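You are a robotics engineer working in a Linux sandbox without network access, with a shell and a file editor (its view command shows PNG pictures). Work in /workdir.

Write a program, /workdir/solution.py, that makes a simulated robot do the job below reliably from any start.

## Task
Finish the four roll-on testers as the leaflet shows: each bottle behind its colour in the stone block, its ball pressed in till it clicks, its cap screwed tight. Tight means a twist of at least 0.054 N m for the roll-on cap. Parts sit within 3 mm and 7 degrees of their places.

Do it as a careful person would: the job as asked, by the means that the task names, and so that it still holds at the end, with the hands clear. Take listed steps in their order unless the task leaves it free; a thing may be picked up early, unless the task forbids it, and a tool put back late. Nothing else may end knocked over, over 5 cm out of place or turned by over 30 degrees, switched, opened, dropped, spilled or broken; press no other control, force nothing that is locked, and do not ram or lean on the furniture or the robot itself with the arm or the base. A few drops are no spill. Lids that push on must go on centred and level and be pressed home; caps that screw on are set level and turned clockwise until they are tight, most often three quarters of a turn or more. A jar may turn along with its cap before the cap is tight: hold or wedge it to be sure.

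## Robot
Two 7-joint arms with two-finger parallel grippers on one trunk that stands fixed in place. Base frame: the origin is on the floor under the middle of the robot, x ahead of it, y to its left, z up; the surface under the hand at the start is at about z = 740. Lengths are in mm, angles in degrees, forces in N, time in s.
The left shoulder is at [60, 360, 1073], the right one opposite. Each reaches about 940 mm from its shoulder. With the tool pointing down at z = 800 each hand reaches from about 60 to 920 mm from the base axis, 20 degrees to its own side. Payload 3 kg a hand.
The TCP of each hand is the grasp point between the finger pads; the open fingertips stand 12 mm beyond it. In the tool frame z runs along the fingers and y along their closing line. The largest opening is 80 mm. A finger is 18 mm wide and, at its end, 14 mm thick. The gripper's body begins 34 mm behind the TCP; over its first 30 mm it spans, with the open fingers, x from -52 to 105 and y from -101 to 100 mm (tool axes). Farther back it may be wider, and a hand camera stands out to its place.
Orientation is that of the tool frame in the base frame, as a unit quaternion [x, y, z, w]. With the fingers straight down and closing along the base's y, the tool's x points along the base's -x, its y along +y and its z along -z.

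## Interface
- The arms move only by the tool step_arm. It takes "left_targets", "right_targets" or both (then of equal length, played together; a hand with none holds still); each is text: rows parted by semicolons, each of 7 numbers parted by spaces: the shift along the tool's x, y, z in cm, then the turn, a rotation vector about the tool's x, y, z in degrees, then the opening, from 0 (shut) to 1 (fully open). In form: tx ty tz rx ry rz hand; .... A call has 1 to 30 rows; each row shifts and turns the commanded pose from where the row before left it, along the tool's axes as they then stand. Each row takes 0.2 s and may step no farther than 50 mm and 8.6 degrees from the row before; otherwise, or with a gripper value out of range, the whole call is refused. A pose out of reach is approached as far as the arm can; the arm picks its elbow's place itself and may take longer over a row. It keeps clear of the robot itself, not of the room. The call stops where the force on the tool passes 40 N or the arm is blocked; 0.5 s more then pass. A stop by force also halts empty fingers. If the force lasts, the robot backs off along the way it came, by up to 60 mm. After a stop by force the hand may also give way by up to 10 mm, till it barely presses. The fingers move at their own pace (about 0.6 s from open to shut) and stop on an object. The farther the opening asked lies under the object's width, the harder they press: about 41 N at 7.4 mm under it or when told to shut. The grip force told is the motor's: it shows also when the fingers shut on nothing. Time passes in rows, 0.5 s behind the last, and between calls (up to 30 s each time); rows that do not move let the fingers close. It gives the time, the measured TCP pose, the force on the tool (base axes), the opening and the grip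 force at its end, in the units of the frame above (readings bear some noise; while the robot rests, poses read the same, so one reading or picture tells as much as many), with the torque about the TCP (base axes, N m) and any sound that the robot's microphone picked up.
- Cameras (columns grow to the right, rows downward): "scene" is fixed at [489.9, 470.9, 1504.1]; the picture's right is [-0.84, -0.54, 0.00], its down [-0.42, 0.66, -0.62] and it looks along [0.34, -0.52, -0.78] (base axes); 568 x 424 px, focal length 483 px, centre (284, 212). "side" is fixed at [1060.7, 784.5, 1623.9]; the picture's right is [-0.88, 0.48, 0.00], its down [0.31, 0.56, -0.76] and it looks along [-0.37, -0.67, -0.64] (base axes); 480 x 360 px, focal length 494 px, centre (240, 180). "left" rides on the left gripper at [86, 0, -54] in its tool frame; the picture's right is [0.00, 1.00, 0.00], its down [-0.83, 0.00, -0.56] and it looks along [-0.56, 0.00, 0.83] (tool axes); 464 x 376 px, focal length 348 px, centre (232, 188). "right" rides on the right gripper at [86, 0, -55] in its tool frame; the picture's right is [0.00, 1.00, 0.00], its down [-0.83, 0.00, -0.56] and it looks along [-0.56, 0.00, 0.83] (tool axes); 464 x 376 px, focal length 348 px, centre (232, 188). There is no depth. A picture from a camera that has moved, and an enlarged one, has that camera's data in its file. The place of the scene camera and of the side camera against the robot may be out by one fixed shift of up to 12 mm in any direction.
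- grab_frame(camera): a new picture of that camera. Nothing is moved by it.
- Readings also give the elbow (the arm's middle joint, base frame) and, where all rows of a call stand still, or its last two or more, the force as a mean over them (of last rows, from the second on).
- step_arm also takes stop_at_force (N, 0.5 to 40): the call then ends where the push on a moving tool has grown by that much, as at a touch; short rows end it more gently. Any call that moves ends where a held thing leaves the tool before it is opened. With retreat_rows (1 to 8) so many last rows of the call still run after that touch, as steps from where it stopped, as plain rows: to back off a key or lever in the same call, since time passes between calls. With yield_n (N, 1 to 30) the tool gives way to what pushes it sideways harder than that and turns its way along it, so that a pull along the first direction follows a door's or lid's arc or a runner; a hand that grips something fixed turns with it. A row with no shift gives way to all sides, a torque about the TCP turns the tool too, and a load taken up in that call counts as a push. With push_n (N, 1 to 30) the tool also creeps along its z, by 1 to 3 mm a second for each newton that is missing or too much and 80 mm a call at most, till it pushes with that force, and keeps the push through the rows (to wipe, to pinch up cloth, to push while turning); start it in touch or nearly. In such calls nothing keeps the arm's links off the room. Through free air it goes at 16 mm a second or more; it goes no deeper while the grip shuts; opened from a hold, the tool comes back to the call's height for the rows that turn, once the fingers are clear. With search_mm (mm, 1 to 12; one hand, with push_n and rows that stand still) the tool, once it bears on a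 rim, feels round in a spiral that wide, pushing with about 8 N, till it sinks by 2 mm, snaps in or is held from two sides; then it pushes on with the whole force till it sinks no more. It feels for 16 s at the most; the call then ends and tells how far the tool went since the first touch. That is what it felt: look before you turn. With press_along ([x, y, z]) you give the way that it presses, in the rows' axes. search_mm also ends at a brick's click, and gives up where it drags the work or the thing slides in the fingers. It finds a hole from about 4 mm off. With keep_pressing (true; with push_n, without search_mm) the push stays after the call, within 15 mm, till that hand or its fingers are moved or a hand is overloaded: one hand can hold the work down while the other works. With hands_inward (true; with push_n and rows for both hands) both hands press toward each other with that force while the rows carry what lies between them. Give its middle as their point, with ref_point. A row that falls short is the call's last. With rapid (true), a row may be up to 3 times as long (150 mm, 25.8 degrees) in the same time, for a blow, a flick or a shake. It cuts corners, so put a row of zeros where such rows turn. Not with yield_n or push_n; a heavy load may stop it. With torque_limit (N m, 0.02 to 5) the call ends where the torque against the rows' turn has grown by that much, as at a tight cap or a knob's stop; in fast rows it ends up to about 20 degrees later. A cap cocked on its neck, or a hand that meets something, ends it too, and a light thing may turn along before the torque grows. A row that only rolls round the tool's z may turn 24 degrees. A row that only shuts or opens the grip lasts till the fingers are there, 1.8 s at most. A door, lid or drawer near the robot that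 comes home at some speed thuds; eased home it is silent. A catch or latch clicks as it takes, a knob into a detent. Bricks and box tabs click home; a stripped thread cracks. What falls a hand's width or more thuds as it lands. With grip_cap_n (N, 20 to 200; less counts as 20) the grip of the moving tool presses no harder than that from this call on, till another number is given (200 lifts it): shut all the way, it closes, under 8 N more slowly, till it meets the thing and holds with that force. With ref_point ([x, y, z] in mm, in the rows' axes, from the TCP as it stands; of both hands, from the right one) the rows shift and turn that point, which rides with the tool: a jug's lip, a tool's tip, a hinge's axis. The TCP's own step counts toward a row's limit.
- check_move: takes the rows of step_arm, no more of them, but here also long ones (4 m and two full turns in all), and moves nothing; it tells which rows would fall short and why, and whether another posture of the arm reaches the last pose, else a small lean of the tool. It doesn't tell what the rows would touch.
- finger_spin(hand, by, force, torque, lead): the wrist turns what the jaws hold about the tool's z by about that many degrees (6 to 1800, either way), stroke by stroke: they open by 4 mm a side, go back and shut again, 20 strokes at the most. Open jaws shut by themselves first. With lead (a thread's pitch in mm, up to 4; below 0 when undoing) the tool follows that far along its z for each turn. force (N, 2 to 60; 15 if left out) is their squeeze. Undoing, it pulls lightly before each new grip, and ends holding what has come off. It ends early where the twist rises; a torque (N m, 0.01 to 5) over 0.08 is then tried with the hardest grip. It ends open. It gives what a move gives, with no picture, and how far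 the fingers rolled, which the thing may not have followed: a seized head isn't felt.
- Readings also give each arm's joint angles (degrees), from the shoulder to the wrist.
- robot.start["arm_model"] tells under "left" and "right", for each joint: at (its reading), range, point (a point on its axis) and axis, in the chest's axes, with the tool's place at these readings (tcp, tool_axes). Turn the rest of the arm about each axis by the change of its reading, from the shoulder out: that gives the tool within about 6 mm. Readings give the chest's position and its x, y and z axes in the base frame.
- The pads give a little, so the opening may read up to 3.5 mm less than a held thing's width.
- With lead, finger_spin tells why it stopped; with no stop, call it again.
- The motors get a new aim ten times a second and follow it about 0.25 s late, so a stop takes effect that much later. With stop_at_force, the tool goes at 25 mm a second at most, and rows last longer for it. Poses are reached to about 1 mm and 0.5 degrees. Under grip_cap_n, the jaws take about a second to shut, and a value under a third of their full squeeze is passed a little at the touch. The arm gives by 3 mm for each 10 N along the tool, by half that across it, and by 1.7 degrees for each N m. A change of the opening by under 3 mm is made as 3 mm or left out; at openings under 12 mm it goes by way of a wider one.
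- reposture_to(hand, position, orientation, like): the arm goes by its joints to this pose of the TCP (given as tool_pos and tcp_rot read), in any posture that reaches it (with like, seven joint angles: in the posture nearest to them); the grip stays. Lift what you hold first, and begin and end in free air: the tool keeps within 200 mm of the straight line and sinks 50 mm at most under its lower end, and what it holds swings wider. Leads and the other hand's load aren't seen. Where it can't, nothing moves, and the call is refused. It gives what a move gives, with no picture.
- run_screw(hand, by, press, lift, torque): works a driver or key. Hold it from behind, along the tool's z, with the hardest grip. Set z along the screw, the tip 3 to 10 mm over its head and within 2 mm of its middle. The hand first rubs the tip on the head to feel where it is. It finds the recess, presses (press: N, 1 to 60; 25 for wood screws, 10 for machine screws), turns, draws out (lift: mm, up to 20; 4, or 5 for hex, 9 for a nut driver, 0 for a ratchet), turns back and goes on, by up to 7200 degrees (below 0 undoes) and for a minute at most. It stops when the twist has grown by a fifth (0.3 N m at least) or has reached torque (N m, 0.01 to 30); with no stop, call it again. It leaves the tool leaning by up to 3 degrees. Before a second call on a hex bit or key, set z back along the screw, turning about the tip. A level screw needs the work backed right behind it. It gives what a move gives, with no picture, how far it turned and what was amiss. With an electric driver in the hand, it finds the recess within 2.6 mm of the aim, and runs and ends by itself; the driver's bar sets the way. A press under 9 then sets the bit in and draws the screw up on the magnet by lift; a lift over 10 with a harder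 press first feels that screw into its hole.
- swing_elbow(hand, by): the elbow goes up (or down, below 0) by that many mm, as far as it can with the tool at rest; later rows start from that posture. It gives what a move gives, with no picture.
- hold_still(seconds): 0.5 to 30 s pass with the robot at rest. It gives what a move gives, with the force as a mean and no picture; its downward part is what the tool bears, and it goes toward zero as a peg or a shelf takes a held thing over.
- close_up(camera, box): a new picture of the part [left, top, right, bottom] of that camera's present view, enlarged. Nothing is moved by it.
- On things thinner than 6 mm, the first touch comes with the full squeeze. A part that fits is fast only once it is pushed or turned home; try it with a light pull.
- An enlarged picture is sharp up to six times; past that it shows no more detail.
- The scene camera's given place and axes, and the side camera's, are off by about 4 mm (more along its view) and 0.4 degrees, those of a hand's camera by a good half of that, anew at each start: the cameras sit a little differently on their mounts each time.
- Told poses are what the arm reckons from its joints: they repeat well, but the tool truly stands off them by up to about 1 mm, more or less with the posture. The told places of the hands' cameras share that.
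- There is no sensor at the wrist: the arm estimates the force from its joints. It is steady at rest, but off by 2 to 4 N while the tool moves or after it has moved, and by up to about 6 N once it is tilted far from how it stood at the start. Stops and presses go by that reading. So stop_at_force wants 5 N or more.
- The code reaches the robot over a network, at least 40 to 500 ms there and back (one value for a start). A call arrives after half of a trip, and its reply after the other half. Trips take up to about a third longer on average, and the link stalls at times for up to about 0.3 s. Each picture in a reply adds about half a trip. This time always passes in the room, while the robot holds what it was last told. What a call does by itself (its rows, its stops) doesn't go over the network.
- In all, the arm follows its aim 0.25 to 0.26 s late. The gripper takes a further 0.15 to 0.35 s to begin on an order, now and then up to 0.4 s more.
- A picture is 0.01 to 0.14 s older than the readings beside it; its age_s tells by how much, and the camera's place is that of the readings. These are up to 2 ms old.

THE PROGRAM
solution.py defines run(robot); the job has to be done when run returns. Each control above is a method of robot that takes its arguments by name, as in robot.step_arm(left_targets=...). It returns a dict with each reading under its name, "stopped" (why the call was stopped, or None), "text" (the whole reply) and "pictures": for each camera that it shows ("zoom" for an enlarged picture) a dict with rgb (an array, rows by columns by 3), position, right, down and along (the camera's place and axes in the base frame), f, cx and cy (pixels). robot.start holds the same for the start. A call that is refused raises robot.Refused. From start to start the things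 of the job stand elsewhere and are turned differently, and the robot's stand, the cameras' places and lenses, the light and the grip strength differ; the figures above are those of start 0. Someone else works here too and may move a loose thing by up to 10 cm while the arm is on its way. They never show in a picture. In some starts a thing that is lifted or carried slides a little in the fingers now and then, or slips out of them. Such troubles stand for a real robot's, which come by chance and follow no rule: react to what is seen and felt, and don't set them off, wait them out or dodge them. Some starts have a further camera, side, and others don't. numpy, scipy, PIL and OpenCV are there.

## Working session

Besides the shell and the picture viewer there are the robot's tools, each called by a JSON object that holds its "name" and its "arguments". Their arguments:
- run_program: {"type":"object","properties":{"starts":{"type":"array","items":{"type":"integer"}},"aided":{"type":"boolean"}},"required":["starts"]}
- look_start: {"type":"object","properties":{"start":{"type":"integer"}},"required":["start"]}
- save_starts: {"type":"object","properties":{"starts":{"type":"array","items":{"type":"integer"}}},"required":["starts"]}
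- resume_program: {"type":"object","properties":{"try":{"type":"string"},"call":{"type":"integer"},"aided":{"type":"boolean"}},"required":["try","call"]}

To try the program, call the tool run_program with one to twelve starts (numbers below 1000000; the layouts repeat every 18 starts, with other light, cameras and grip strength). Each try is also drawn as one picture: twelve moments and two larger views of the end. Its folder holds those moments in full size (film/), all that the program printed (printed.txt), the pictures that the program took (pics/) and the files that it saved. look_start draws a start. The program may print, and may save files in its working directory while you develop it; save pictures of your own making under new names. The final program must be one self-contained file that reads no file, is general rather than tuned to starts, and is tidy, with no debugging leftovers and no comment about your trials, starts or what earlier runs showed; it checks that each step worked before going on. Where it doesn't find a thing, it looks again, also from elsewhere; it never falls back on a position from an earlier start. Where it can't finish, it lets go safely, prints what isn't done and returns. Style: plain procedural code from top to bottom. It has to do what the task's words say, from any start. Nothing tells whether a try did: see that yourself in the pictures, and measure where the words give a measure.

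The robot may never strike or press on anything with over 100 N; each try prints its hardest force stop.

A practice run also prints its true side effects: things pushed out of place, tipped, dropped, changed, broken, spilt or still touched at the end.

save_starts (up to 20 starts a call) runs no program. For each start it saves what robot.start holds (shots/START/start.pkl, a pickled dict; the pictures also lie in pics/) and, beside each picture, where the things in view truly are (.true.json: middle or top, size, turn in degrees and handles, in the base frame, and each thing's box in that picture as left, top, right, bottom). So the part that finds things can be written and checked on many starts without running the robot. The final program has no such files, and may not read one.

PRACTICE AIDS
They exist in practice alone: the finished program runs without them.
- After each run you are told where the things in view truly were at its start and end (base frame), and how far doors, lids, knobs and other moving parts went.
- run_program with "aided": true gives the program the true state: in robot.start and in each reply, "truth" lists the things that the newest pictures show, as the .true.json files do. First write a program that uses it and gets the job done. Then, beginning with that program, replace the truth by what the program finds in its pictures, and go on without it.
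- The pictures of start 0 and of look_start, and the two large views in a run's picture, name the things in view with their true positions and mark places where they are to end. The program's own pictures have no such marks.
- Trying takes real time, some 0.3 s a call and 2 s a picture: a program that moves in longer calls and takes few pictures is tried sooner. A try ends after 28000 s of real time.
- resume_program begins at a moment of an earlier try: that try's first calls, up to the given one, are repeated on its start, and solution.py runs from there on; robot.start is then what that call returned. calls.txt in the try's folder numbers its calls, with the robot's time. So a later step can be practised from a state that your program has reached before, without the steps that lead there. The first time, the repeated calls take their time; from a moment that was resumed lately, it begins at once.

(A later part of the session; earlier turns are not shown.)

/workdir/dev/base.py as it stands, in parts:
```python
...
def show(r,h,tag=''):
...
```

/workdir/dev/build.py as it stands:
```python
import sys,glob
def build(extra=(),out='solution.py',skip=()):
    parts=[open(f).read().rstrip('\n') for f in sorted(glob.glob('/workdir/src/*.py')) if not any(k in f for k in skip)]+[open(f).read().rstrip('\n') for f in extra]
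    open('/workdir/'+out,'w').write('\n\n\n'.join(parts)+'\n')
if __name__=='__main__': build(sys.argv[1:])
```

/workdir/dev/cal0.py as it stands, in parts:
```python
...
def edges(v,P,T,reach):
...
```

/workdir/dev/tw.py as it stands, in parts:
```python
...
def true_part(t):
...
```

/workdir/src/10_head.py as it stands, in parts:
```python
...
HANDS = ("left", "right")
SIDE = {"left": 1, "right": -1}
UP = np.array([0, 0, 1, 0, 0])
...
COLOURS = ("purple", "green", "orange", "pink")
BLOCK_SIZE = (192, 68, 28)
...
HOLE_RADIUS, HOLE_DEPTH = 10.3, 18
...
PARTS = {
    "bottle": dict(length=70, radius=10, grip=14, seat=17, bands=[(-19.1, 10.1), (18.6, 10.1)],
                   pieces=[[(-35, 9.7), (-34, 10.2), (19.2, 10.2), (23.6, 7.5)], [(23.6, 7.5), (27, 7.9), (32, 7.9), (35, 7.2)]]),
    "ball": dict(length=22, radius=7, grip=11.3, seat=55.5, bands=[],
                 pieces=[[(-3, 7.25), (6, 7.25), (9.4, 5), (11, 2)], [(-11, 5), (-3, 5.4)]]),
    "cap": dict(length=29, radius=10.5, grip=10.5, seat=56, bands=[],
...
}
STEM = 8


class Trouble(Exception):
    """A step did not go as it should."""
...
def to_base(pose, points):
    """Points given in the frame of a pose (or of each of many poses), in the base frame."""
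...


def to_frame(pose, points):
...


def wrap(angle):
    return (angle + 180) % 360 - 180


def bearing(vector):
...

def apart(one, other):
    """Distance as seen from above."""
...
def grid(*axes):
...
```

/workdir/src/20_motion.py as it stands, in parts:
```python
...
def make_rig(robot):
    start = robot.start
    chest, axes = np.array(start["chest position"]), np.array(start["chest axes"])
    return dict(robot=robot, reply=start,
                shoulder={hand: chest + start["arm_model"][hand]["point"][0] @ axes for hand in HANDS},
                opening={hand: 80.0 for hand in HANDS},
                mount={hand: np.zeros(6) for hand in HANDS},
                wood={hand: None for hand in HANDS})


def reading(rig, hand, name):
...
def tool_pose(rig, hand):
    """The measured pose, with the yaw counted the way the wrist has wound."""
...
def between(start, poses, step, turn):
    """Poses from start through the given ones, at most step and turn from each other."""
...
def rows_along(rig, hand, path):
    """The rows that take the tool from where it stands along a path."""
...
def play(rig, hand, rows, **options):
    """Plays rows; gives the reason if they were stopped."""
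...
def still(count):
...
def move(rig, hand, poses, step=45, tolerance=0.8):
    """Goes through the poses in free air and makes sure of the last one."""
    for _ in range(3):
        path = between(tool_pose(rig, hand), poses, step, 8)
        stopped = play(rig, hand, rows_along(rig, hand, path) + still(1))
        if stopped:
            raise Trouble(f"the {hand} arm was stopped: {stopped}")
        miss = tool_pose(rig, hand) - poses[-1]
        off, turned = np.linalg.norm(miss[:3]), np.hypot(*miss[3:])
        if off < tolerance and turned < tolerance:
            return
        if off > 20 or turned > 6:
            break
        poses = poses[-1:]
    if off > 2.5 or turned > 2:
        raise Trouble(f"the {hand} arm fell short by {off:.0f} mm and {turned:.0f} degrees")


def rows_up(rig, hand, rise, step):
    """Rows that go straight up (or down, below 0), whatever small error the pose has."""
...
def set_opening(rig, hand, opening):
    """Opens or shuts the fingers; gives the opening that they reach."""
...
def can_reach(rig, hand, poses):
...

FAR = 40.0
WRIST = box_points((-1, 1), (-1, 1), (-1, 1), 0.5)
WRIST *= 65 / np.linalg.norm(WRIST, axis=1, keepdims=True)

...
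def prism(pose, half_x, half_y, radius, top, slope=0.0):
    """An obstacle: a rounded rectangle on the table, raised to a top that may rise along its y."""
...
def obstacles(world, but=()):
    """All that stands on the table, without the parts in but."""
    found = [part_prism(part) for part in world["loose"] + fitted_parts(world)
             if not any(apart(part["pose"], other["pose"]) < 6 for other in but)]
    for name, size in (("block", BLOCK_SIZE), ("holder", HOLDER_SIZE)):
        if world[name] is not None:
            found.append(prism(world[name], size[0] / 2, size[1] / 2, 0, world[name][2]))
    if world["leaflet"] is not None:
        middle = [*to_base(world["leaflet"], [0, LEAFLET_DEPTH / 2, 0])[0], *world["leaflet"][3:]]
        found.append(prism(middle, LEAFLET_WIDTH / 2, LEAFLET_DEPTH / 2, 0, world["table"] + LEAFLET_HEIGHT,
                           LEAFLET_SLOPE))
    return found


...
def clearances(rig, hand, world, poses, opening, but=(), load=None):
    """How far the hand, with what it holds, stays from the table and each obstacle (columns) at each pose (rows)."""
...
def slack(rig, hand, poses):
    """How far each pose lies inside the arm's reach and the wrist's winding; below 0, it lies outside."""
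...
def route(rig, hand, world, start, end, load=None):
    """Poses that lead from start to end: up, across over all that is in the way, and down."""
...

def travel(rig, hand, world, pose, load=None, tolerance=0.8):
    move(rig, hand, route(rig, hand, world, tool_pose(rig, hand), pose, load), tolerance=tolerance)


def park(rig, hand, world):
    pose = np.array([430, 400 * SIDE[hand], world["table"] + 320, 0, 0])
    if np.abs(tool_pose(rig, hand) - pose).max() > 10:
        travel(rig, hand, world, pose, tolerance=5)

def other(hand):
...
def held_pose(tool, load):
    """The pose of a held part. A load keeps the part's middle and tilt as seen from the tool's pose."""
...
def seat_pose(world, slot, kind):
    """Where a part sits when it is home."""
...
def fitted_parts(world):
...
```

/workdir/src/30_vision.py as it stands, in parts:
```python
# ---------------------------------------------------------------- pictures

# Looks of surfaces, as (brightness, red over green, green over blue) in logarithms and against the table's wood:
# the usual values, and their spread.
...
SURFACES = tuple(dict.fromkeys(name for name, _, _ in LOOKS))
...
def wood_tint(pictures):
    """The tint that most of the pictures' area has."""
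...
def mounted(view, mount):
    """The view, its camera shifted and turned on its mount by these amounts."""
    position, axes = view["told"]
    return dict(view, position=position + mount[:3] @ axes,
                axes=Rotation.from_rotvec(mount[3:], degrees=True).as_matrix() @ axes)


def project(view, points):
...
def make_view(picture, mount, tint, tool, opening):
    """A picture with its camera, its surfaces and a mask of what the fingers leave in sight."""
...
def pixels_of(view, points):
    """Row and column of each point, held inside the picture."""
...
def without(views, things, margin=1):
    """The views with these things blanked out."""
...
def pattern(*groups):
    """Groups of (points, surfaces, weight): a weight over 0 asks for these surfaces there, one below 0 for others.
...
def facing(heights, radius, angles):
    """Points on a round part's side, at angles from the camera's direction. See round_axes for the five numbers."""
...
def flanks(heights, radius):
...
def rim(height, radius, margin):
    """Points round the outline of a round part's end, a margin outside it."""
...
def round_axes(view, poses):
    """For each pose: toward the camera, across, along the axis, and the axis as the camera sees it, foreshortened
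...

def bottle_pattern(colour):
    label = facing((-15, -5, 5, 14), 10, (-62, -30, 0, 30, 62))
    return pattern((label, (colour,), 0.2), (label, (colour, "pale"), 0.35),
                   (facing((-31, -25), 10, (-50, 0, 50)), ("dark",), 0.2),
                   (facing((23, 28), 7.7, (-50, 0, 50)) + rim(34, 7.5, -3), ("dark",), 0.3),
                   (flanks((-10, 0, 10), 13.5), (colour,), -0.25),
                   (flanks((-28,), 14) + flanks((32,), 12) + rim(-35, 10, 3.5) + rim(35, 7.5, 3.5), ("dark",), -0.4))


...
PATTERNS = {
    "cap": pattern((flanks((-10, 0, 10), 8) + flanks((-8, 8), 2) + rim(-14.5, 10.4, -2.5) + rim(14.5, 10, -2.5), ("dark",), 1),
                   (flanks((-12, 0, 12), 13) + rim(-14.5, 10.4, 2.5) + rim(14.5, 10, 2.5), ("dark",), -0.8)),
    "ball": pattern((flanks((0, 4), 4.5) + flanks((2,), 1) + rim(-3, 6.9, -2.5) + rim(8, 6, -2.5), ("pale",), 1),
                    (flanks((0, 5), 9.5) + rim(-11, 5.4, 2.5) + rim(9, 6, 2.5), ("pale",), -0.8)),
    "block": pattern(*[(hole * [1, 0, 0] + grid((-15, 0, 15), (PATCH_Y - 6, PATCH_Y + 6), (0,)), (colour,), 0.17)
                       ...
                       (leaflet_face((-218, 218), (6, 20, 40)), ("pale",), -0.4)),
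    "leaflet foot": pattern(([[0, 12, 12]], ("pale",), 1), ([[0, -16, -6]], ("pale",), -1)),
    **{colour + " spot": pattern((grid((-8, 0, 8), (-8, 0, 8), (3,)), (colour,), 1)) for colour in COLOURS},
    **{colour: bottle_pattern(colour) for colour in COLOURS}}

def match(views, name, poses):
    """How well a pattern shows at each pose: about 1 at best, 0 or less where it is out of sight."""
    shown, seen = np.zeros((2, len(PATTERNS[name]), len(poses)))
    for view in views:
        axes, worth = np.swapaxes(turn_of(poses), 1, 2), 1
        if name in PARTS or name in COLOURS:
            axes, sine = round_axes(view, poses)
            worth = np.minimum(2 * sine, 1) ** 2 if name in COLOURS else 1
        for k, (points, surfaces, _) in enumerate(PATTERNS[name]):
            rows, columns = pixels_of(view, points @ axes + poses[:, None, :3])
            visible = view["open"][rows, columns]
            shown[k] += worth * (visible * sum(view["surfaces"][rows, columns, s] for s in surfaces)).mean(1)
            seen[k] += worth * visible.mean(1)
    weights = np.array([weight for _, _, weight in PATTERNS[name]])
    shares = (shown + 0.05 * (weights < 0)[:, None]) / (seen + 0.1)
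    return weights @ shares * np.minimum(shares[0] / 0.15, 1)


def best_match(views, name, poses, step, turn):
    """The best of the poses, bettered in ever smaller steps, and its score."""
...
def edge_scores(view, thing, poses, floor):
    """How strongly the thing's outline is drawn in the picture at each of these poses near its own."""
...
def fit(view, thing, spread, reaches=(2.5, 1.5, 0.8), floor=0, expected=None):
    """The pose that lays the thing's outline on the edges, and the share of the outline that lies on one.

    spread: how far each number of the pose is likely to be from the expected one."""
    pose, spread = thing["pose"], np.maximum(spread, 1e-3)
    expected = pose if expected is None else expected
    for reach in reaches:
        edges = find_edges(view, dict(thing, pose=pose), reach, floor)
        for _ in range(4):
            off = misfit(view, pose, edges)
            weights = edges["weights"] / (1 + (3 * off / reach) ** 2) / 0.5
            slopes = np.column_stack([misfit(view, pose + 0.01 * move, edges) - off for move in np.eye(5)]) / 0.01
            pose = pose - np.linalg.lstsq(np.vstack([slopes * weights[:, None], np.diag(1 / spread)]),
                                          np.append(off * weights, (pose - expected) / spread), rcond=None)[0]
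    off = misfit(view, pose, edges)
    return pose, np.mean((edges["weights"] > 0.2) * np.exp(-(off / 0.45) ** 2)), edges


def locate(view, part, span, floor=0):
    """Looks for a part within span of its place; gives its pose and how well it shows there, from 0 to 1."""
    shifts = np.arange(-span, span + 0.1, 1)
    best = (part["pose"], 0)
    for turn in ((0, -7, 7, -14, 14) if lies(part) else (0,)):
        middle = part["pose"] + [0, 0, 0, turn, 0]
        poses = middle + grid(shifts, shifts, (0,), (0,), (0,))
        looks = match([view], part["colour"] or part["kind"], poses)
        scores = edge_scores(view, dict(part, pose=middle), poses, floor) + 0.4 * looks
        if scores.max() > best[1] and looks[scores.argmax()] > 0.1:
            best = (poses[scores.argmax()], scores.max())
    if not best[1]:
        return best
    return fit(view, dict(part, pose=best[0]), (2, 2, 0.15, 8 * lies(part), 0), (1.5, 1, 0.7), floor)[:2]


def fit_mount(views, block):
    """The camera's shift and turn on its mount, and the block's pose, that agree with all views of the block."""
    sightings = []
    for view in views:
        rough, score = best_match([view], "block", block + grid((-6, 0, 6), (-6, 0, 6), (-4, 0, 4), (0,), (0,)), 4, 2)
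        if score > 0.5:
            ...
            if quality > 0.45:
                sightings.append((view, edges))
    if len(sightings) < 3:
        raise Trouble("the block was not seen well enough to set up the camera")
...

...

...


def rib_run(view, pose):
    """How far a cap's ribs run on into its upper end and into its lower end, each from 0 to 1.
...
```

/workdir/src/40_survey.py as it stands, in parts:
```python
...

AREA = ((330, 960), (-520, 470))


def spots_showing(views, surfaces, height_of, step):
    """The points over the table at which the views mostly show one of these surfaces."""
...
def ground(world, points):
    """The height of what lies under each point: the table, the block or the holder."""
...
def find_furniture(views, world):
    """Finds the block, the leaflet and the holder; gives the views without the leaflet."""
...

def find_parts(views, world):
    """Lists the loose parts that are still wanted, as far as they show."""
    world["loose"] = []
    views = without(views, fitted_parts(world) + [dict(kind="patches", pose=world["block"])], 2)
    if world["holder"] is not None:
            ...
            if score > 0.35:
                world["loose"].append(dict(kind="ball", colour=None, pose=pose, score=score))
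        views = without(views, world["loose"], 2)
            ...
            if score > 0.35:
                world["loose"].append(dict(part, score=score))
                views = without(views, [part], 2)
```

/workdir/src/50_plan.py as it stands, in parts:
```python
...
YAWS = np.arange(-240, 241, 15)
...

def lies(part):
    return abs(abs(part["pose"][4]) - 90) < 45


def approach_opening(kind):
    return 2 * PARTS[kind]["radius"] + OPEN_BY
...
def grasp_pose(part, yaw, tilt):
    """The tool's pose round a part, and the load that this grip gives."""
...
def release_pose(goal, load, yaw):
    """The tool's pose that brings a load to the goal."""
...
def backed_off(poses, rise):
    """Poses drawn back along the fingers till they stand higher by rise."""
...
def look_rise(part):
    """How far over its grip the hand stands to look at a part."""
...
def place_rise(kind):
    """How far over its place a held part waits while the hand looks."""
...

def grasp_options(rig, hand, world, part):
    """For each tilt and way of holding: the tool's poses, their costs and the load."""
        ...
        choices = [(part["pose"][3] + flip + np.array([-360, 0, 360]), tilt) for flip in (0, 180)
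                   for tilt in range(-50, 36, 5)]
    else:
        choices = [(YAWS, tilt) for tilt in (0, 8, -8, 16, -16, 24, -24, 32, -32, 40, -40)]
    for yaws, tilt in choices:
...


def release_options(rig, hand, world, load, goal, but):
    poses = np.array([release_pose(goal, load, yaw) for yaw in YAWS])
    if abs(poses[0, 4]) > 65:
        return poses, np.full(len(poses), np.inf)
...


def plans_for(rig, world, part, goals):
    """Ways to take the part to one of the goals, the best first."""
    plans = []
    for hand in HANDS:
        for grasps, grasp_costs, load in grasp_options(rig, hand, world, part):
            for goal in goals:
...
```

```bash
cd /workdir && python3 - <<'E'
s=open('src/10_head.py').read()
s=s.replace('''def wrap(angle):''','''def lies(part):
    return abs(abs(part["pose"][4]) - 90) < 45


def wrap(angle):''')
s=s.replace('''STEM = 8
''','''STEM = 8
THREAD_TURN, THREAD_RISE = 720, 6
AREA = ((330, 960), (-520, 470))
''')
open('src/10_head.py','w').write(s)
s=open('src/40_survey.py').read()
s=s.replace('''AREA = ((330, 960), (-520, 470))


''','')
s=s.replace('''def find_parts(views, world):
    """Lists the loose parts that are still wanted, as far as they show."""
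    world["loose"] = []
''','''def find_stacks(views, world):
    """Notes the parts that sit in or on their places without having been checked there."""
    for slot, stack in enumerate(world["stacks"]):
        for kind in PARTS:
            if (kind, slot) not in world["done"]:
                stack.pop(kind, None)
                seat = seat_pose(world, slot, kind)
                poses = seat + grid((-2, 0, 2), (-2, 0, 2), np.arange(0, 13, 2), (0,), (0,))
                sight = without(views, [part for part in fitted_parts(world) if part["colour"] != COLOURS[slot]])
                scores = match(sight, COLOURS[slot] + " in block" if kind == "bottle" else kind + " on bottle", poses)
                if scores.max() > 0.5:
                    stack[kind] = poses[scores.argmax(), 2] - seat[2]
                break


def find_parts(views, world):
    """Lists the loose parts that are still wanted, as far as they show."""
    find_stacks(views, world)
    world["loose"] = []
    world["bare"] = spots_showing(views, ("wood",), lambda spots: world["table"], 25)
''')
s=s.replace("pose=pose, score=score)","pose=pose)").replace("append(dict(part, score=score))","append(part)")
s+='''

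def missing_parts(world):
    return sum(len(PARTS) - len(stack) for stack in world["stacks"]) - len(world["loose"])
'''
open('src/40_survey.py','w').write(s)
s=open('src/30_vision.py').read()
s=s.replace('''    "leaflet foot": pattern''','''    "ball on bottle": pattern((flanks((0, 4), 4.5) + flanks((2,), 1) + rim(8, 6, -2.5), ("pale",), 0.6),
                              (facing((-7, -11), 7.7, (-40, 0, 40)), ("dark",), 0.4)),
    "cap on bottle": pattern((flanks((-8, 0, 8), 8) + flanks((-4, 4), 2), ("dark",), 0.8),
                             (rim(14.5, 10, -2.5), ("dark",), 0.2), (flanks((0, 10), 13), ("dark",), -0.4)),
    **{colour + " in block": pattern(*bottle_groups(colour)[:2], (bottle_groups(colour)[3][0], ("dark",), 0.45))
       for colour in COLOURS},
    "leaflet foot": pattern''')
s=s.replace('''def bottle_pattern(colour):''','''def bottle_groups(colour):''').replace('''    return pattern((label, (colour,), 0.2), (label, (colour, "pale"), 0.35),
                   (facing((-31, -25), 10, (-50, 0, 50)), ("dark",), 0.2),
                   (facing((23, 28), 7.7, (-50, 0, 50)) + rim(34, 7.5, -3), ("dark",), 0.3),
                   (flanks((-10, 0, 10), 13.5), (colour,), -0.25),
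                   (flanks((-28,), 14) + flanks((32,), 12) + rim(-35, 10, 3.5) + rim(35, 7.5, 3.5), ("dark",), -0.4))''','''    return [(label, (colour,), 0.2), (label, (colour, "pale"), 0.35),
            (facing((-31, -25), 10, (-50, 0, 50)), ("dark",), 0.2),
            (facing((23, 28), 7.7, (-50, 0, 50)) + rim(34, 7.5, -3), ("dark",), 0.3),
            (flanks((-10, 0, 10), 13.5), (colour,), -0.25),
            (flanks((-28,), 14) + flanks((32,), 12) + rim(-35, 10, 3.5) + rim(35, 7.5, 3.5), ("dark",), -0.4)]''')
s=s.replace("**{colour: bottle_pattern(colour) for","**{colour: pattern(*bottle_groups(colour)) for")
s=s.replace('''        if name in PARTS or name in COLOURS:
            axes, sine = round_axes(view, poses)
            worth = np.minimum(2 * sine, 1) ** 2 if name in COLOURS else 1''','''        if PATTERNS[name][0][0].shape[1] == 5:
            axes, sine = round_axes(view, poses)
            worth = 1 if name in PARTS else np.minimum(2 * sine, 1) ** 2''')
s=s.replace('''def locate(view, part, span, floor=0):''','''def locate(view, part, name, span, floor=0):''').replace('''match([view], part["colour"] or part["kind"], poses)''','''match([view], name, poses)''')
s=s.replace('''    for turn in ((0, -7, 7, -14, 14) if lies(part) else (0,)):''','''    turns = np.arange(-180, 180, 12) if part["kind"] == "ball" else np.arange(-21, 22, 7)
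    for turn in turns if lies(part) else (0,):''')
s=s.replace('''    if len(sightings) < 3:''','''    if sum(edges["per_mm"] > 1.4 for _, edges in sightings) < 3:''')
open('src/30_vision.py','w').write(s)

s=open('src/20_motion.py').read()
s=s.replace('''                wood={hand: None for hand in HANDS})''','''                tint={hand: None for hand in HANDS},
                load={hand: None for hand in HANDS})''')
s=s.replace('''    if world["leaflet"] is not None:
        middle''','''    found += [prism([650, limit + np.sign(limit) * 100, 0, 0], 400, 100, 0, world["table"] + 110) for limit in AREA[1]]
    if world["leaflet"] is not None:
        middle''')
s=s.replace('''"""All that stands on the table, without the parts in but."""''','''"""All that stands on the table, without the parts in but. What lies beside the searched area counts as taken."""''')
s=s.replace('''def travel(rig, hand, world, pose, load=None, tolerance=0.8):
    move(rig, hand, route(rig, hand, world, tool_pose(rig, hand), pose, load), tolerance=tolerance)


def park(rig, hand, world):
    pose = np.array([430, 400 * SIDE[hand], world["table"] + 320, 0, 0])
    if np.abs(tool_pose(rig, hand) - pose).max() > 10:
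''','''def travel(rig, hand, world, pose, tolerance=0.8):
    move(rig, hand, route(rig, hand, world, tool_pose(rig, hand), pose, rig["load"][hand]), tolerance=tolerance)


def mirrored(hand, world, pose):
    """A pose given for the left hand and over the table, for either hand."""
    return np.array(pose, float) * [1, SIDE[hand], 1, SIDE[hand], 1] + UP * world["table"]


def park(rig, hand, world):
    pose = mirrored(hand, world, PARKED)
    if np.abs(tool_pose(rig, hand) - pose).max() > 10:
''')
s=s.replace("FAR = 40.0\n","FAR = 40.0\nPARKED = (440, 400, 320, -45, 0)\n")
open('src/20_motion.py','w').write(s)

s=open('src/50_plan.py').read()
s=s.replace('''def lies(part):
    return abs(abs(part["pose"][4]) - 90) < 45


''','')
s=s.replace('''def grasp_options(rig, hand, world, part):''','''def grasp_options(rig, hand, world, part, tilts=None):''')
s=s.replace("for tilt in range(-50, 36, 5)]","for tilt in tilts or range(-50, 36, 5)]").replace("for tilt in (0, 8, -8, 16, -16, 24, -24, 32, -32, 40, -40)]","for tilt in tilts or (0, 8, -8, 16, -16, 24, -24, 32, -32, 45, -45)]")
s=s.replace('''def plans_for(rig, world, part, goals):
    """Ways to take the part to one of the goals, the best first."""
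    plans = []
    for hand in HANDS:
        for grasps, grasp_costs, load in grasp_options(rig, hand, world, part):''','''def plans_for(rig, world, part, goals, tilts=None):
    """Ways to take the part to one of the goals, the best first."""
    plans = []
    for hand in HANDS:
        for grasps, grasp_costs, load in grasp_options(rig, hand, world, part, tilts):''')
s+='''

def free_spots(world, part):
    """A few bare places with much room round them, well within reach."""
    spots = world["bare"][(np.abs(world["bare"][:, 0] - 560) < 100) & (np.abs(world["bare"][:, 1]) < 340)]
    room = np.full(len(spots), 160.0)
    for thing in obstacles(world, [part]):
        local = np.abs(to_frame(thing["pose"], spots)[:, :2])
        room = np.minimum(room, np.linalg.norm(np.maximum(local - thing["half"], 0), axis=1) - thing["radius"])
    worth, chosen = room - 0.1 * apart(spots, part["pose"]), []
    while len(chosen) < 3 and len(spots) and worth.max() > 0:
        chosen.append(spots[worth.argmax()])
        worth[apart(spots, chosen[-1]) < 70] = 0
    return chosen


def halfway_goals(rig, world, part):
    """Places on the table from which a part is easier to take to its seat than from where it is."""
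    shape = PARTS[part["kind"]]
    if not lies(part) and abs(part["pose"][4]) < 90:
        return [np.array([*spot + [0, 0, shape["length"] / 2], 0, 0]) for spot in free_spots(world, part)]
    if not lies(part):
        return [np.array([*spot + [0, 0, 15], 0, tilt]) for spot in free_spots(world, part) for tilt in (-110, 110)]
    rated = []
    rest = dict(world, loose=[each for each in world["loose"] if each is not part])
    for spot in free_spots(world, part):
        for yaw in range(-180, 180, 30):
            laid = dict(part, pose=np.array([*spot + [0, 0, shape["radius"]], yaw, -90]))
            costs = [costs.min() for hand in HANDS for _, costs, load in grasp_options(rig, hand, rest, laid, [-40])
                     if abs(load["tilt"]) < 60]
            rated.append((min(costs, default=np.inf), laid["pose"]))
    return [pose for cost, pose in sorted(rated, key=lambda pair: pair[0])[:4] if np.isfinite(cost)]


def facing_as(goal, load):
    """A lying goal, written with the tilt that the load has."""
    same = goal[4] * load["tilt"] > 0
    return goal if same else goal * [1, 1, 1, 1, -1] + [0, 0, 0, 180, 0]


def first_reachable(rig, world, part, plans):
    for plan in plans[:8]:
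        hand, kind = plan["hand"], part["kind"]
        park(rig, other(hand), world)
        look, waiting = backed_off(plan["grasp"], look_rise(part)), backed_off(plan["release"], place_rise(kind))
        way = route(rig, hand, world, tool_pose(rig, hand), look) + [plan["grasp"]]
        way += route(rig, hand, world, plan["grasp"], waiting, plan["load"]) + [plan["release"]]
        if can_reach(rig, hand, way):
            return plan
    return None


def choose_plan(rig, world, part, seat):
    """Straight to the seat where that is easy, else by way of the table."""
    direct = plans_for(rig, world, part, [seat])
    plan = first_reachable(rig, world, part, [plan for plan in direct if plan["cost"] < 60 or part.get("shifted")])
    if plan is None:
        tilts = None if abs(part["pose"][4]) > 135 else (0, -15, 15, -30)
        plan = first_reachable(rig, world, part, plans_for(rig, world, part, halfway_goals(rig, world, part), tilts))
    plan = plan or first_reachable(rig, world, part, [plan for plan in direct if plan["cost"] >= 60])
    if plan is None:
        raise Trouble(f"no hand has room to take the {part['kind']}")
    return plan


def twist_arc(rig, world, part, least):
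    """The hand, and its poses in clockwise order, for the best stroke round a part that sits in the block."""
    arcs = []
    for hand in HANDS:
        for poses, costs, _ in grasp_options(rig, hand, world, part):
            for count in range(least, min(16, least * 16) + 1):
                windows = np.lib.stride_tricks.sliding_window_view(costs, count).max(1)
                first = windows.argmin()
                if np.isfinite(windows[first]):
                    arcs.append((windows[first] + 200 / count + 3 * (hand == "left"), hand, poses[first:first + count][::-1]))
    for _, hand, poses in sorted(arcs, key=lambda arc: arc[0])[:24:3]:
        park(rig, other(hand), world)
        if can_reach(rig, hand, route(rig, hand, world, tool_pose(rig, hand), backed_off(poses[0], look_rise(part))) + [poses[0], poses[-1]]):
            return hand, poses
    raise Trouble(f"no hand has room round the {part['kind']}")
'''
s=s.replace('''    poses = np.array([release_pose(goal, load, yaw) for yaw in YAWS])
    if abs''','''    yaws = YAWS
    if abs(goal[4]) == 90:
        goal = facing_as(goal, load)
        yaws = goal[3] + np.array([-360, 0, 360])
    poses = np.array([release_pose(goal, load, yaw) for yaw in yaws])
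    if abs''')
open('src/50_plan.py','w').write(s)
E
cat > src/60_skills.py <<'E'
# ---------------------------------------------------------------- looking round

SURVEY_POSES = [(600, 150, 340, 0, -22), (460, 190, 340, 0, 0), PARKED]
FURTHER_POSES = [(520, 60, 260, -30, -35), (500, 330, 300, 20, -35), (660, 300, 280, 0, -15), (660, 40, 240, -40, -15)]


def take_view(rig, hand, around=None):
    """A new view from the hand's camera; with around, an enlarged one of the 40 mm round that point of a view."""
    robot, tool, opening = rig["robot"], tool_pose(rig, hand), reading(rig, hand, "opening")
    if around is None:
        picture = robot.grab_frame(camera=hand)["pictures"][hand]
        if rig["tint"][hand] is None:
            rig["tint"][hand] = wood_tint([picture])
        return make_view(picture, rig["mount"][hand], rig["tint"][hand], tool, opening)
    view, point = around
    size = np.array(view["open"].shape[::-1])
    half = size / size[1] * max(25 * view["focal"] / np.linalg.norm(point - view["position"]), 35)
    middle = np.clip(project(view, point), half, size - half)
    picture = robot.close_up(camera=hand, box=[int(edge) for edge in (*middle - half, *middle + half)])["pictures"]["zoom"]
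    return make_view(picture, rig["mount"][hand], None, tool, opening)


def views_from(rig, hand, world, poses):
    """Views from those of the poses that the hand can safely take."""
    park(rig, other(hand), world)
    rig["opening"][hand] = 80.0
    views = []
    for pose in poses:
        if slack(rig, hand, pose) > 0 and clearances(rig, hand, world, pose, 80).min() > 12:
            if can_reach(rig, hand, route(rig, hand, world, tool_pose(rig, hand), pose)):
                travel(rig, hand, world, pose, tolerance=5)
                views.append(take_view(rig, hand))
    return views


def set_up_camera(rig, hand, world, far_views):
    """Finds how the camera really sits on the hand, from views of the block all round."""
    block = world["block"]
    outward = bearing(block[:3] - rig["shoulder"][hand])
    poses = [backed_off(np.array([*block[:3], outward + SIDE[hand] * turn, tilt]), 112)
             for turn, tilt in ((70, 0), (0, 22), (0, -18), (-80, 0), (-150, -15), (-160, 0))]
    mount, block = fit_mount(views_from(rig, hand, world, poses) + far_views, block)
    rig["mount"][hand] = mount
    return block[2] - BLOCK_SIZE[2]


def survey(rig, world):
    """Finds everything on the table, looking from further places while something is missing."""
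    views = {hand: [] for hand in HANDS}
    for poses in (SURVEY_POSES, FURTHER_POSES):
        for hand in sorted(HANDS, key=lambda hand: abs(tool_pose(rig, hand)[1])):
            views[hand] += views_from(rig, hand, world, [mirrored(hand, world, pose) for pose in poses])
        sight = find_furniture(sum(views.values(), []), world)
        if world["block"] is None:
            continue
        if not world["set_up"]:
            world["table"] = np.mean([set_up_camera(rig, hand, world, views[hand]) for hand in HANDS[::-1]])
            world["set_up"] = True
            views = {hand: [mounted(view, rig["mount"][hand]) for view in views[hand]] for hand in HANDS}
            sight = find_furniture(sum(views.values(), []), world)
        find_parts(sight, world)
        if missing_parts(world) <= 0 and world["leaflet"] is not None:
            return
    if world["block"] is None:
        raise Trouble("the block is nowhere to be seen")


def examine(rig, hand, world, part):
    """Takes a close look at a loose part and corrects its pose, a cap's ends included."""
    view = take_view(rig, hand)
    pose, quality = locate(view, part, part["colour"] or part["kind"], 9, ground(world, part["pose"][None, :3])[0] - 0.5)
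    if quality < 0.4:
        raise Trouble(f"the {part['kind']} is not where it was seen")
    if part["kind"] == "cap":
        upper, lower = rib_run(view, pose)
        if lower - upper < 0.4:
            view = take_view(rig, hand, (view, pose[:3]))
            pose = fit(view, dict(part, pose=pose), (1, 1, 0.3, 3 * lies(part), 0), (1, 0.6))[0]
            upper, lower = rib_run(view, pose)
            if upper - lower > (0.15 if lies(part) else 0.4):
                pose[4] = wrap(pose[4] + 180)
            elif lies(part) and lower - upper < 0.15:
                raise Trouble("it does not show which end of the cap is shut")
    part["pose"] = pose


def sight_block(view, world):
    """Corrects the block's pose from a close view."""
    sight = without([view], fitted_parts(world), 2)[0]
    pose, score = best_match([sight], "block", world["block"] + grid((-5, 0, 5), (-5, 0, 5), (0,), (-3, 0, 3), (0,)), 3, 2)
    if score > 0.35:
        pose, quality, _ = fit(sight, dict(kind="block", pose=pose), (3, 3, 0.7, 2, 0),
                               expected=np.array([*pose[:2], world["table"] + BLOCK_SIZE[2], *pose[3:]]))
        if quality > 0.4:
            world["block"] = pose
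            return
    raise Trouble("the block is not where it was seen")


def sight_bottle(view, world, slot):
    """The pose of a bottle in the block, from a close view."""
    bottle = dict(kind="bottle", colour=COLOURS[slot], pose=seat_pose(world, slot, "bottle"))
    others = [part for part in fitted_parts(world) if part["colour"] == COLOURS[slot] and part["kind"] != "bottle"]
    pose, quality = locate(without([view], others, 2)[0], bottle, COLOURS[slot] + " in block", 4, world["block"][2] + 1)
    if quality < 0.35:
        raise Trouble("the bottle is not where it was seen")
    return pose


# ---------------------------------------------------------------- handling parts

def downward(rig, hand):
    return Rotation.from_quat(reading(rig, hand, "tcp_rot")).inv().apply([0, 0, -1]).round(4).tolist()


def feel_to(rig, hand, pose, force):
    """Goes slowly toward a pose till something is felt; tells whether it was."""
    stopped = play(rig, hand, rows_along(rig, hand, between(tool_pose(rig, hand), [pose], 5, 2)), stop_at_force=force)
    check_hold(rig, hand)
    return bool(stopped)


def press(rig, hand, force, rows, **options):
    """Plays rows while pushing straight down; tells whether something clicked."""
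    play(rig, hand, rows, push_n=force, press_along=downward(rig, hand), **options)
    check_hold(rig, hand)
    return bool(rig["reply"].get("heard"))


def holds(rig, hand, kind):
    return -5 < reading(rig, hand, "opening") - 2 * PARTS[kind]["radius"] < 1.5


def check_hold(rig, hand):
    load = rig["load"][hand]
    if load is not None and not holds(rig, hand, load["kind"]):
        raise Trouble(f"the {load['kind']} is not in the fingers")


def lift(rig, hand, rise):
    stopped = play(rig, hand, rows_up(rig, hand, rise, 12))
    check_hold(rig, hand)
    if stopped:
        raise Trouble(f"the {hand} arm was stopped: {stopped}")


def close_on(rig, hand, grasp, load):
    """Brings the open fingers round a part and shuts them on it."""
    if feel_to(rig, hand, grasp, 8) and np.linalg.norm((tool_pose(rig, hand) - grasp)[:3]) > 3:
        raise Trouble(f"the fingers met something on the way to the {load['kind']}")
    set_opening(rig, hand, 0)
    rig["load"][hand] = load
    check_hold(rig, hand)


def let_go(rig, hand):
    kind, rig["load"][hand] = rig["load"][hand]["kind"], None
    set_opening(rig, hand, approach_opening(kind))


def pick_up(rig, world, part, seat):
    """Takes a loose part off its place; gives the plan for it."""
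    for _ in range(4):
        plan = choose_plan(rig, world, part, seat)
        hand, planned = plan["hand"], part["pose"]
        rig["opening"][hand] = approach_opening(part["kind"])
        travel(rig, hand, world, backed_off(plan["grasp"], look_rise(part)), tolerance=2)
        examine(rig, hand, world, part)
        if apart(part["pose"], planned) < 4 and np.abs(wrap(part["pose"] - planned)[3:]).max() < 8:
            break
    else:
        raise Trouble(f"the {part['kind']} shows in another pose at each look")
    grasp, load = grasp_pose(part, *plan["grasp"][3:])
    move(rig, hand, [backed_off(grasp, look_rise(part) - 8)])
    close_on(rig, hand, grasp, load)
    world["loose"] = [each for each in world["loose"] if each is not part]
    lift(rig, hand, 15)
    return plan


def sight_load(rig, hand, view):
    """Corrects the pose of the part in the fingers from a view of it."""


def set_down(rig, hand, world, part, goal, release):
    """Puts the held part on the table."""
    travel(rig, hand, world, backed_off(release, place_rise(part["kind"])), tolerance=2)
    sight_load(rig, hand, take_view(rig, hand))
    load = rig["load"][hand]
    release = release_pose(facing_as(goal, load) if abs(goal[4]) == 90 else goal, load, release[3])
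    move(rig, hand, [release + UP * 10], tolerance=2)
    feel_to(rig, hand, release - UP * 4, 5)
    let_go(rig, hand)
    move(rig, hand, [backed_off(tool_pose(rig, hand), look_rise(part))], tolerance=3)
    world["loose"].append(dict(part, pose=goal, shifted=True))


def aim(rig, hand, world, slot, yaw):
    """Holds the part over its seat and looks at both; gives the tool's pose that would bring it home."""
    kind = rig["load"][hand]["kind"]
    seat = seat_pose(world, slot, kind)
    for _ in range(3):
        waiting = backed_off(release_pose(seat, rig["load"][hand], yaw), place_rise(kind))
        travel(rig, hand, world, waiting, tolerance=2)
        view = take_view(rig, hand)
        sight_load(rig, hand, view)
        view = without([view], [dict(kind=kind, pose=held_pose(tool_pose(rig, hand), rig["load"][hand]))], 3)[0]
        if kind == "bottle":
            sight_block(view, world)
        seat = seat_pose(world, slot, kind)
        if kind != "bottle":
            seat[:2] = sight_bottle(view, world, slot)[:2]
        release = release_pose(seat, rig["load"][hand], yaw)
        if np.abs(backed_off(release, place_rise(kind)) - waiting).max() < 5:
            return release
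    raise Trouble(f"the {kind} does not come to rest over its place")


def put_in(rig, hand, world, slot, yaw):
    """Lowers the held part into or onto its seat; gives the height by which it stays over it."""
    kind = rig["load"][hand]["kind"]
    entry, inside = {"bottle": (HOLE_DEPTH, 11), "ball": (STEM, 6), "cap": (25, THREAD_RISE + 3)}[kind]
    for attempt in range(3):
        release = aim(rig, hand, world, slot, yaw)
        move(rig, hand, [release + UP * (entry + 12), release + UP * (entry + 5)], tolerance=0.6)
        touched = feel_to(rig, hand, release - UP * 3, 6)
        if touched and tool_pose(rig, hand)[2] - release[2] > inside and attempt:
            press(rig, hand, 9, still(2), search_mm=3)
        if touched and tool_pose(rig, hand)[2] - release[2] < inside:
            return release
        lift(rig, hand, entry + 20)
    raise Trouble(f"the {kind} does not go into its place")


def bring(rig, world, kind, slot):
    """Takes a loose part of this kind to a slot; tells whether it clicked there."""
    for _ in range(4):
        parts = [part for part in world["loose"] if part["kind"] == kind and part["colour"] in (None, COLOURS[slot])]
        if not parts:
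            raise Trouble(f"no {kind} is to be seen")
        seat = seat_pose(world, slot, kind)
        part = min(parts, key=lambda part: apart(part["pose"], seat) + 300 * lies(part) - 1000 * ("shifted" in part))
        plan = pick_up(rig, world, part, seat)
        hand = plan["hand"]
        if plan["goal"] is seat:
            break
        set_down(rig, hand, world, part, plan["goal"], plan["release"])
    else:
        raise Trouble(f"the {kind} cannot be brought to its place")
    release = put_in(rig, hand, world, slot, plan["release"][3])
    clicked = kind != "cap" and press(rig, hand, {"bottle": 12, "ball": 28}[kind], still(4))
    world["stacks"][slot][kind] = max(tool_pose(rig, hand)[2] - release[2], 0)
    let_go(rig, hand)
    lift(rig, hand, 10)
    move(rig, hand, [backed_off(tool_pose(rig, hand), 40)], tolerance=3)
    return hand, clicked


def gauge(rig, hand, world, kind, slot):
    """Looks how far a part stands over its seat; gives the part and the view."""
    view = take_view(rig, hand)
    stack = world["stacks"][slot]
    seat = seat_pose(world, slot, kind)
    if kind == "bottle":
        sight_block(view, world)
        seat = seat_pose(world, slot, kind)
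    else:
        bottle = sight_bottle(view, world, slot)
        seat[:2] = bottle[:2]
    part = dict(kind=kind, colour=COLOURS[slot], pose=seat + UP * stack[kind])
    floor = world["block"][2] + (1 if kind == "bottle" else 51 if kind == "ball" else 0)
    poses = seat + grid((-0.7, 0, 0.7), (-0.7, 0, 0.7), np.arange(-2, 16, 0.5), (0,), (0,))
    part["pose"] = poses[edge_scores(view, part, poses, floor).argmax()]
    part["pose"], quality, _ = fit(view, part, (0.15, 0.15, 2, 0, 0), (1.5, 1, 0.7), floor,
                                   np.append(seat[:2], part["pose"][2:]))
    if quality < 0.35:
        raise Trouble(f"the {kind} does not show in its place")
    stack[kind] = part["pose"][2] - seat[2]
    return part, view


def take_hold(rig, world, kind, slot, least):
    """Goes over a part that sits in the block, looks at it and gives the hand, its poses round it and the part."""
    part = dict(kind=kind, pose=seat_pose(world, slot, kind) + UP * world["stacks"][slot][kind])
    hand, poses = twist_arc(rig, world, part, least)
    rig["opening"][hand] = approach_opening(kind)
    travel(rig, hand, world, backed_off(poses[0], look_rise(part)), tolerance=2)
    return hand, poses


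def push_home(rig, world, kind, slot):
    """Grips a bottle or a ball that stands too high in its place and presses it down."""
    hand, poses = take_hold(rig, world, kind, slot, 1)
    part = gauge(rig, hand, world, kind, slot)[0]
    grasp, load = grasp_pose(part, *poses[0, 3:])
    move(rig, hand, [backed_off(grasp, look_rise(part) - 8)])
    close_on(rig, hand, grasp, load)
    press(rig, hand, 30, still(6))
    let_go(rig, hand)
    lift(rig, hand, look_rise(part))
    return hand


def label_shades(view, pose):
    """The colours round the side of a bottle's label that faces the camera."""
    angles = np.radians(bearing(to_frame(pose, view["position"])) + np.arange(-70, 71, 10))
    points = np.stack(np.broadcast_arrays(10 * np.cos(angles), 10 * np.sin(angles), np.arange(-12, 10)[:, None]), -1)
    return view["surfaces"][(*pixels_of(view, to_base(pose, points)), SURFACES.index("pale"))].mean(0)


def screw_tight(rig, world, slot):
    """Turns a cap clockwise while pressing the bottle on its seat, which keeps it from turning along.

    The cap is tight when it is down and has dragged the pressed bottle round with it."""
    hand, poses = take_hold(rig, world, "cap", slot, 4)
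    part, view = gauge(rig, hand, world, "cap", slot)
    arc = poses[0, 3] - poses[-1, 3]
    for _ in range(4):
        label = label_shades(view, seat_pose(world, slot, "bottle"))
        wanted = np.clip(world["stacks"][slot]["cap"] / THREAD_RISE, 0, 1) * THREAD_TURN + 140
        strokes = int(np.ceil(wanted / arc))
        grasp, load = grasp_pose(part, *poses[0, 3:])
        move(rig, hand, [backed_off(grasp, look_rise(part) - 8)])
        for stroke in range(strokes):
            close_on(rig, hand, grasp, load)
            start = tool_pose(rig, hand)
            turn = between(start, [start - [0, 0, 0, wanted / strokes, 0]], 10, 8)
            press(rig, hand, 28, rows_along(rig, hand, turn))
            if start[3] - tool_pose(rig, hand)[3] < wanted / strokes - 10:
                raise Trouble("the hand was held up while it turned the cap")
            let_go(rig, hand)
            grasp[2] = max(grasp[2] - wanted / strokes / THREAD_TURN * THREAD_RISE, seat_pose(world, slot, "cap")[2] + PARTS["cap"]["grip"])
            move(rig, hand, [grasp + UP * 4], tolerance=1)
        move(rig, hand, [backed_off(poses[0], look_rise(part))], tolerance=2)
        part, view = gauge(rig, hand, world, "cap", slot)
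        dragged = np.abs(label_shades(view, seat_pose(world, slot, "bottle")) - label).max() > 0.3
        if world["stacks"][slot]["cap"] < 1.5 and dragged:
            return
    raise Trouble("the cap does not screw down")


def finish(rig, world, kind, slot):
    """Does one step for one tester and checks it."""
    stack, hand, clicked = world["stacks"][slot], None, False
    if kind not in stack:
        hand, clicked = bring(rig, world, kind, slot)
    if kind == "cap":
        screw_tight(rig, world, slot)
        return
    if hand is None or (kind == "ball" and not clicked):
        hand = push_home(rig, world, kind, slot)
    gauge(rig, hand, world, kind, slot)
    if stack[kind] > {"bottle": 2.5, "ball": 1.5}[kind]:
        raise Trouble(f"the {kind} stands {stack[kind]:.1f} mm too high")


def free_hands(rig, world):
    """Puts down what a hand still holds, and lifts both hands clear."""
    for hand in HANDS:
        load = rig["load"][hand]
        if load is not None and holds(rig, hand, load["kind"]):
            part = dict(kind=load["kind"], colour=None, pose=held_pose(tool_pose(rig, hand), load))
            if not any(apart(part["pose"], fitted["pose"]) < 6 and fitted["kind"] == part["kind"] for fitted in fitted_parts(world)):
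                lay_aside(rig, hand, world, part)
        if rig["load"][hand] is not None:
            let_go(rig, hand)
        rise = world["table"] + 150 - tool_pose(rig, hand)[2]
        if rise > 0:
            play(rig, hand, rows_up(rig, hand, rise, 20))


def lay_aside(rig, hand, world, part):
    """Puts the held part on a bare place, standing or lying as the grip allows."""
    load, shape = rig["load"][hand], PARTS[part["kind"]]
    options = []
    for spot in free_spots(world, part):
        goals = [np.array([*spot + [0, 0, shape["length"] / 2], 0, tilt]) for tilt in (0, 180)]
        goals += [np.array([*spot + [0, 0, shape["radius"]], yaw, 90]) for yaw in range(-180, 180, 45)]
        for goal in goals:
            poses, costs = release_options(rig, hand, world, load, goal, [])
            options.append((costs.min(), goal, poses[costs.argmin()]))
    for cost, goal, release in sorted(options, key=lambda option: option[0])[:6]:
        way = route(rig, hand, world, tool_pose(rig, hand), backed_off(release, place_rise(part["kind"])), load)
        if np.isfinite(cost) and can_reach(rig, hand, way + [release]):
            set_down(rig, hand, world, part, goal, release)
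            return
    raise Trouble(f"there is no place to put the {part['kind']} down")
E
cat > src/70_run.py <<'E'
# ---------------------------------------------------------------- the job

def run(robot):
    rig = make_rig(robot)
    world = dict(table=740.0, block=None, holder=None, leaflet=None, loose=[], bare=np.zeros((0, 3)),
                 stacks=[{} for _ in COLOURS], done=set(), set_up=False)
    known = False
    for kind in PARTS:
        for slot, colour in enumerate(COLOURS):
            earlier = list(PARTS)[:list(PARTS).index(kind)]
            for _ in range(5 if all((each, slot) in world["done"] for each in earlier) else 0):
                try:
                    if not known:
                        free_hands(rig, world)
                        survey(rig, world)
                    known = False
                    finish(rig, world, kind, slot)
                except (Trouble, robot.Refused) as trouble:
                    print(f"{colour} tester, {kind}: {trouble}")
                    continue
                world["done"].add((kind, slot))
                world["stacks"][slot][kind] = 0
                known = True
                break
    try:
        free_hands(rig, world)
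        for hand in HANDS:
            park(rig, hand, world)
    except (Trouble, robot.Refused) as trouble:
        print(f"while clearing the hands: {trouble}")
    undone = [f"{colour} {kind}" for kind in PARTS for slot, colour in enumerate(COLOURS) if (kind, slot) not in world["done"]]
    print("Not done: " + ", ".join(undone) if undone else "All four testers are finished.")
E
cat > dev/log.py <<'E'
import pickle,sys,traceback,copy
np.set_printoptions(precision=1,suppress=True,linewidth=200)
LOG=[]; CTX={}
class Spy:
    def __init__(s,r): s.r=r; s.start=r.start; s.Refused=r.Refused; s.n=0; s.truth=r.start.get('truth')
    def __getattr__(s,name):
        f=getattr(s.r,name)
        def call(**k):
            s.n+=1; r=f(**k); s.last=r
            if r.get('truth') is not None: s.truth=r['truth']
            fr=[x.name for x in traceback.extract_stack()[:-1] if x.name not in('call','play','run','_run','<module>','wrapped')][-3:]
            if name in('grab_frame','close_up'):
                rig=CTX['rig']; h=k['camera']; w=CTX.get('world')
                LOG.append(dict(tag=fr[-2],n=s.n,hand=h,zoom=name=='close_up',pic=r['pictures']['zoom' if name=='close_up' else h],truth=r.get('truth'),tool=tool_pose(rig,h),opening=float(reading(rig,h,'opening')),load=copy.deepcopy(rig['load'][h]),mount=rig['mount'][h].copy(),tint=rig['tint'][h],world=copy.deepcopy({a:b for a,b in w.items() if a!='bare'})))
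                ld=rig['load'][h]
                if ld is not None and r.get('truth'):
                    hp=held_pose(tool_pose(rig,h),ld); t=nearest(hp,ld['kind'])
                    if t: print('    held: true-believed in tool frame',to_frame(tool_pose(rig,h),np.array(t['centre']))-ld['offset'],'tilt',t['tilt'],'believed %.0f'%hp[4])
            elif name=='step_arm':
                h='left' if 'left_targets' in k else 'right'
                opt={a:b for a,b in k.items() if 'targets' not in a and a!='press_along'}
                if opt or r['stopped'] or r.get('heard') or VERBOSE: print('  #%d %.0fs %s %s'%(s.n,r['clock'],'>'.join(fr),h[0]),opt or '',r[h+'_tool_pos'],'F',r[h+'_ft_force'],'g',r[h+'_opening'],(r['stopped'] or '')[:110],r.get('heard') or '')
            elif name=='check_move' and 'fall short' in r['text']: print('  #%d check_move:'%s.n,r['text'][:170])
            return r
        return call
VERBOSE=False
def nearest(pose,kind):
    T=[t for t in (CTX['spy'].truth or []) if (true_part(t) or {}).get('kind')==kind]
    return min(T,key=lambda t:np.linalg.norm(np.array(t['centre'])-pose[:3])) if T else None
def watch(name,after):
    f=globals()[name]
    def wrapped(*a,**k):
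        r=f(*a,**k); after(r,*a,**k); return r
    globals()[name]=wrapped
def vs(pose,kind):
    t=nearest(pose,kind); return 'err %s tilt %s'%(pose[:3]-t['centre'],t['tilt']) if t else ''
watch('make_rig',lambda r,*a:CTX.update(rig=r))
_free=free_hands
def free_hands(rig,world): CTX['world']=world; return _free(rig,world)
watch('survey',lambda r,rig,w:print('#%d SURVEY table %.1f'%(CTX['spy'].n,w['table']),'block',w['block'],'holder',w['holder'],'leaflet',w['leaflet'],'missing',missing_parts(w),w['stacks'],'\n     ',*['%s%s'%(p['colour'] or p['kind'],p['pose'].round().astype(int)) for p in w['loose']]))
watch('set_up_camera',lambda r,rig,h,*a:print('mount',h,rig['mount'][h],'table %.1f'%r))
watch('choose_plan',lambda p,rig,w,part,seat:print('#%d plan'%CTX['spy'].n,part['colour'] or part['kind'],p['hand'],'cost %.0f'%p['cost'],p['grasp'],p['release'],'' if p['goal'] is seat else 'RELAY'))
watch('twist_arc',lambda r,*a:print('#%d arc'%CTX['spy'].n,r[0],r[1][0],r[1][-1,3]))
watch('locate',lambda r,v,p,name,*a:print('    locate',name,r[0],'moved',(r[0]-p['pose'])[:4],'q %.2f'%r[1],vs(r[0],p['kind'])))
watch('rib_run',lambda r,*a:print('    ribs %.2f %.2f'%tuple(r)))
watch('sight_block',lambda r,v,w:print('    block',w['block']))
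watch('aim',lambda r,*a:print('    release',r))
watch('gauge',lambda r,rig,h,w,kind,slot:print('    gauge',kind,slot,'rise %.2f'%w['stacks'][slot][kind],vs(r[0]['pose'],kind)))
watch('label_shades',lambda r,*a:print('    label',(r*10).astype(int)))
_run=run
def run(robot):
    spy=CTX['spy']=Spy(robot)
    try: _run(spy)
    except Exception: traceback.print_exc(file=sys.stdout)
    pickle.dump(dict(log=LOG),open('data.pkl','wb'))
    print('\n'*3+'.\n'*40)
E
python3 dev/build.py dev/tw.py dev/log.py && python3 -c "
import ast;ast.parse(open('solution.py').read())" && python3 -m pyflakes solution.py 2>/dev/null | head; wc solution.py
```

```text
 1552  9203 77064 solution.py
```

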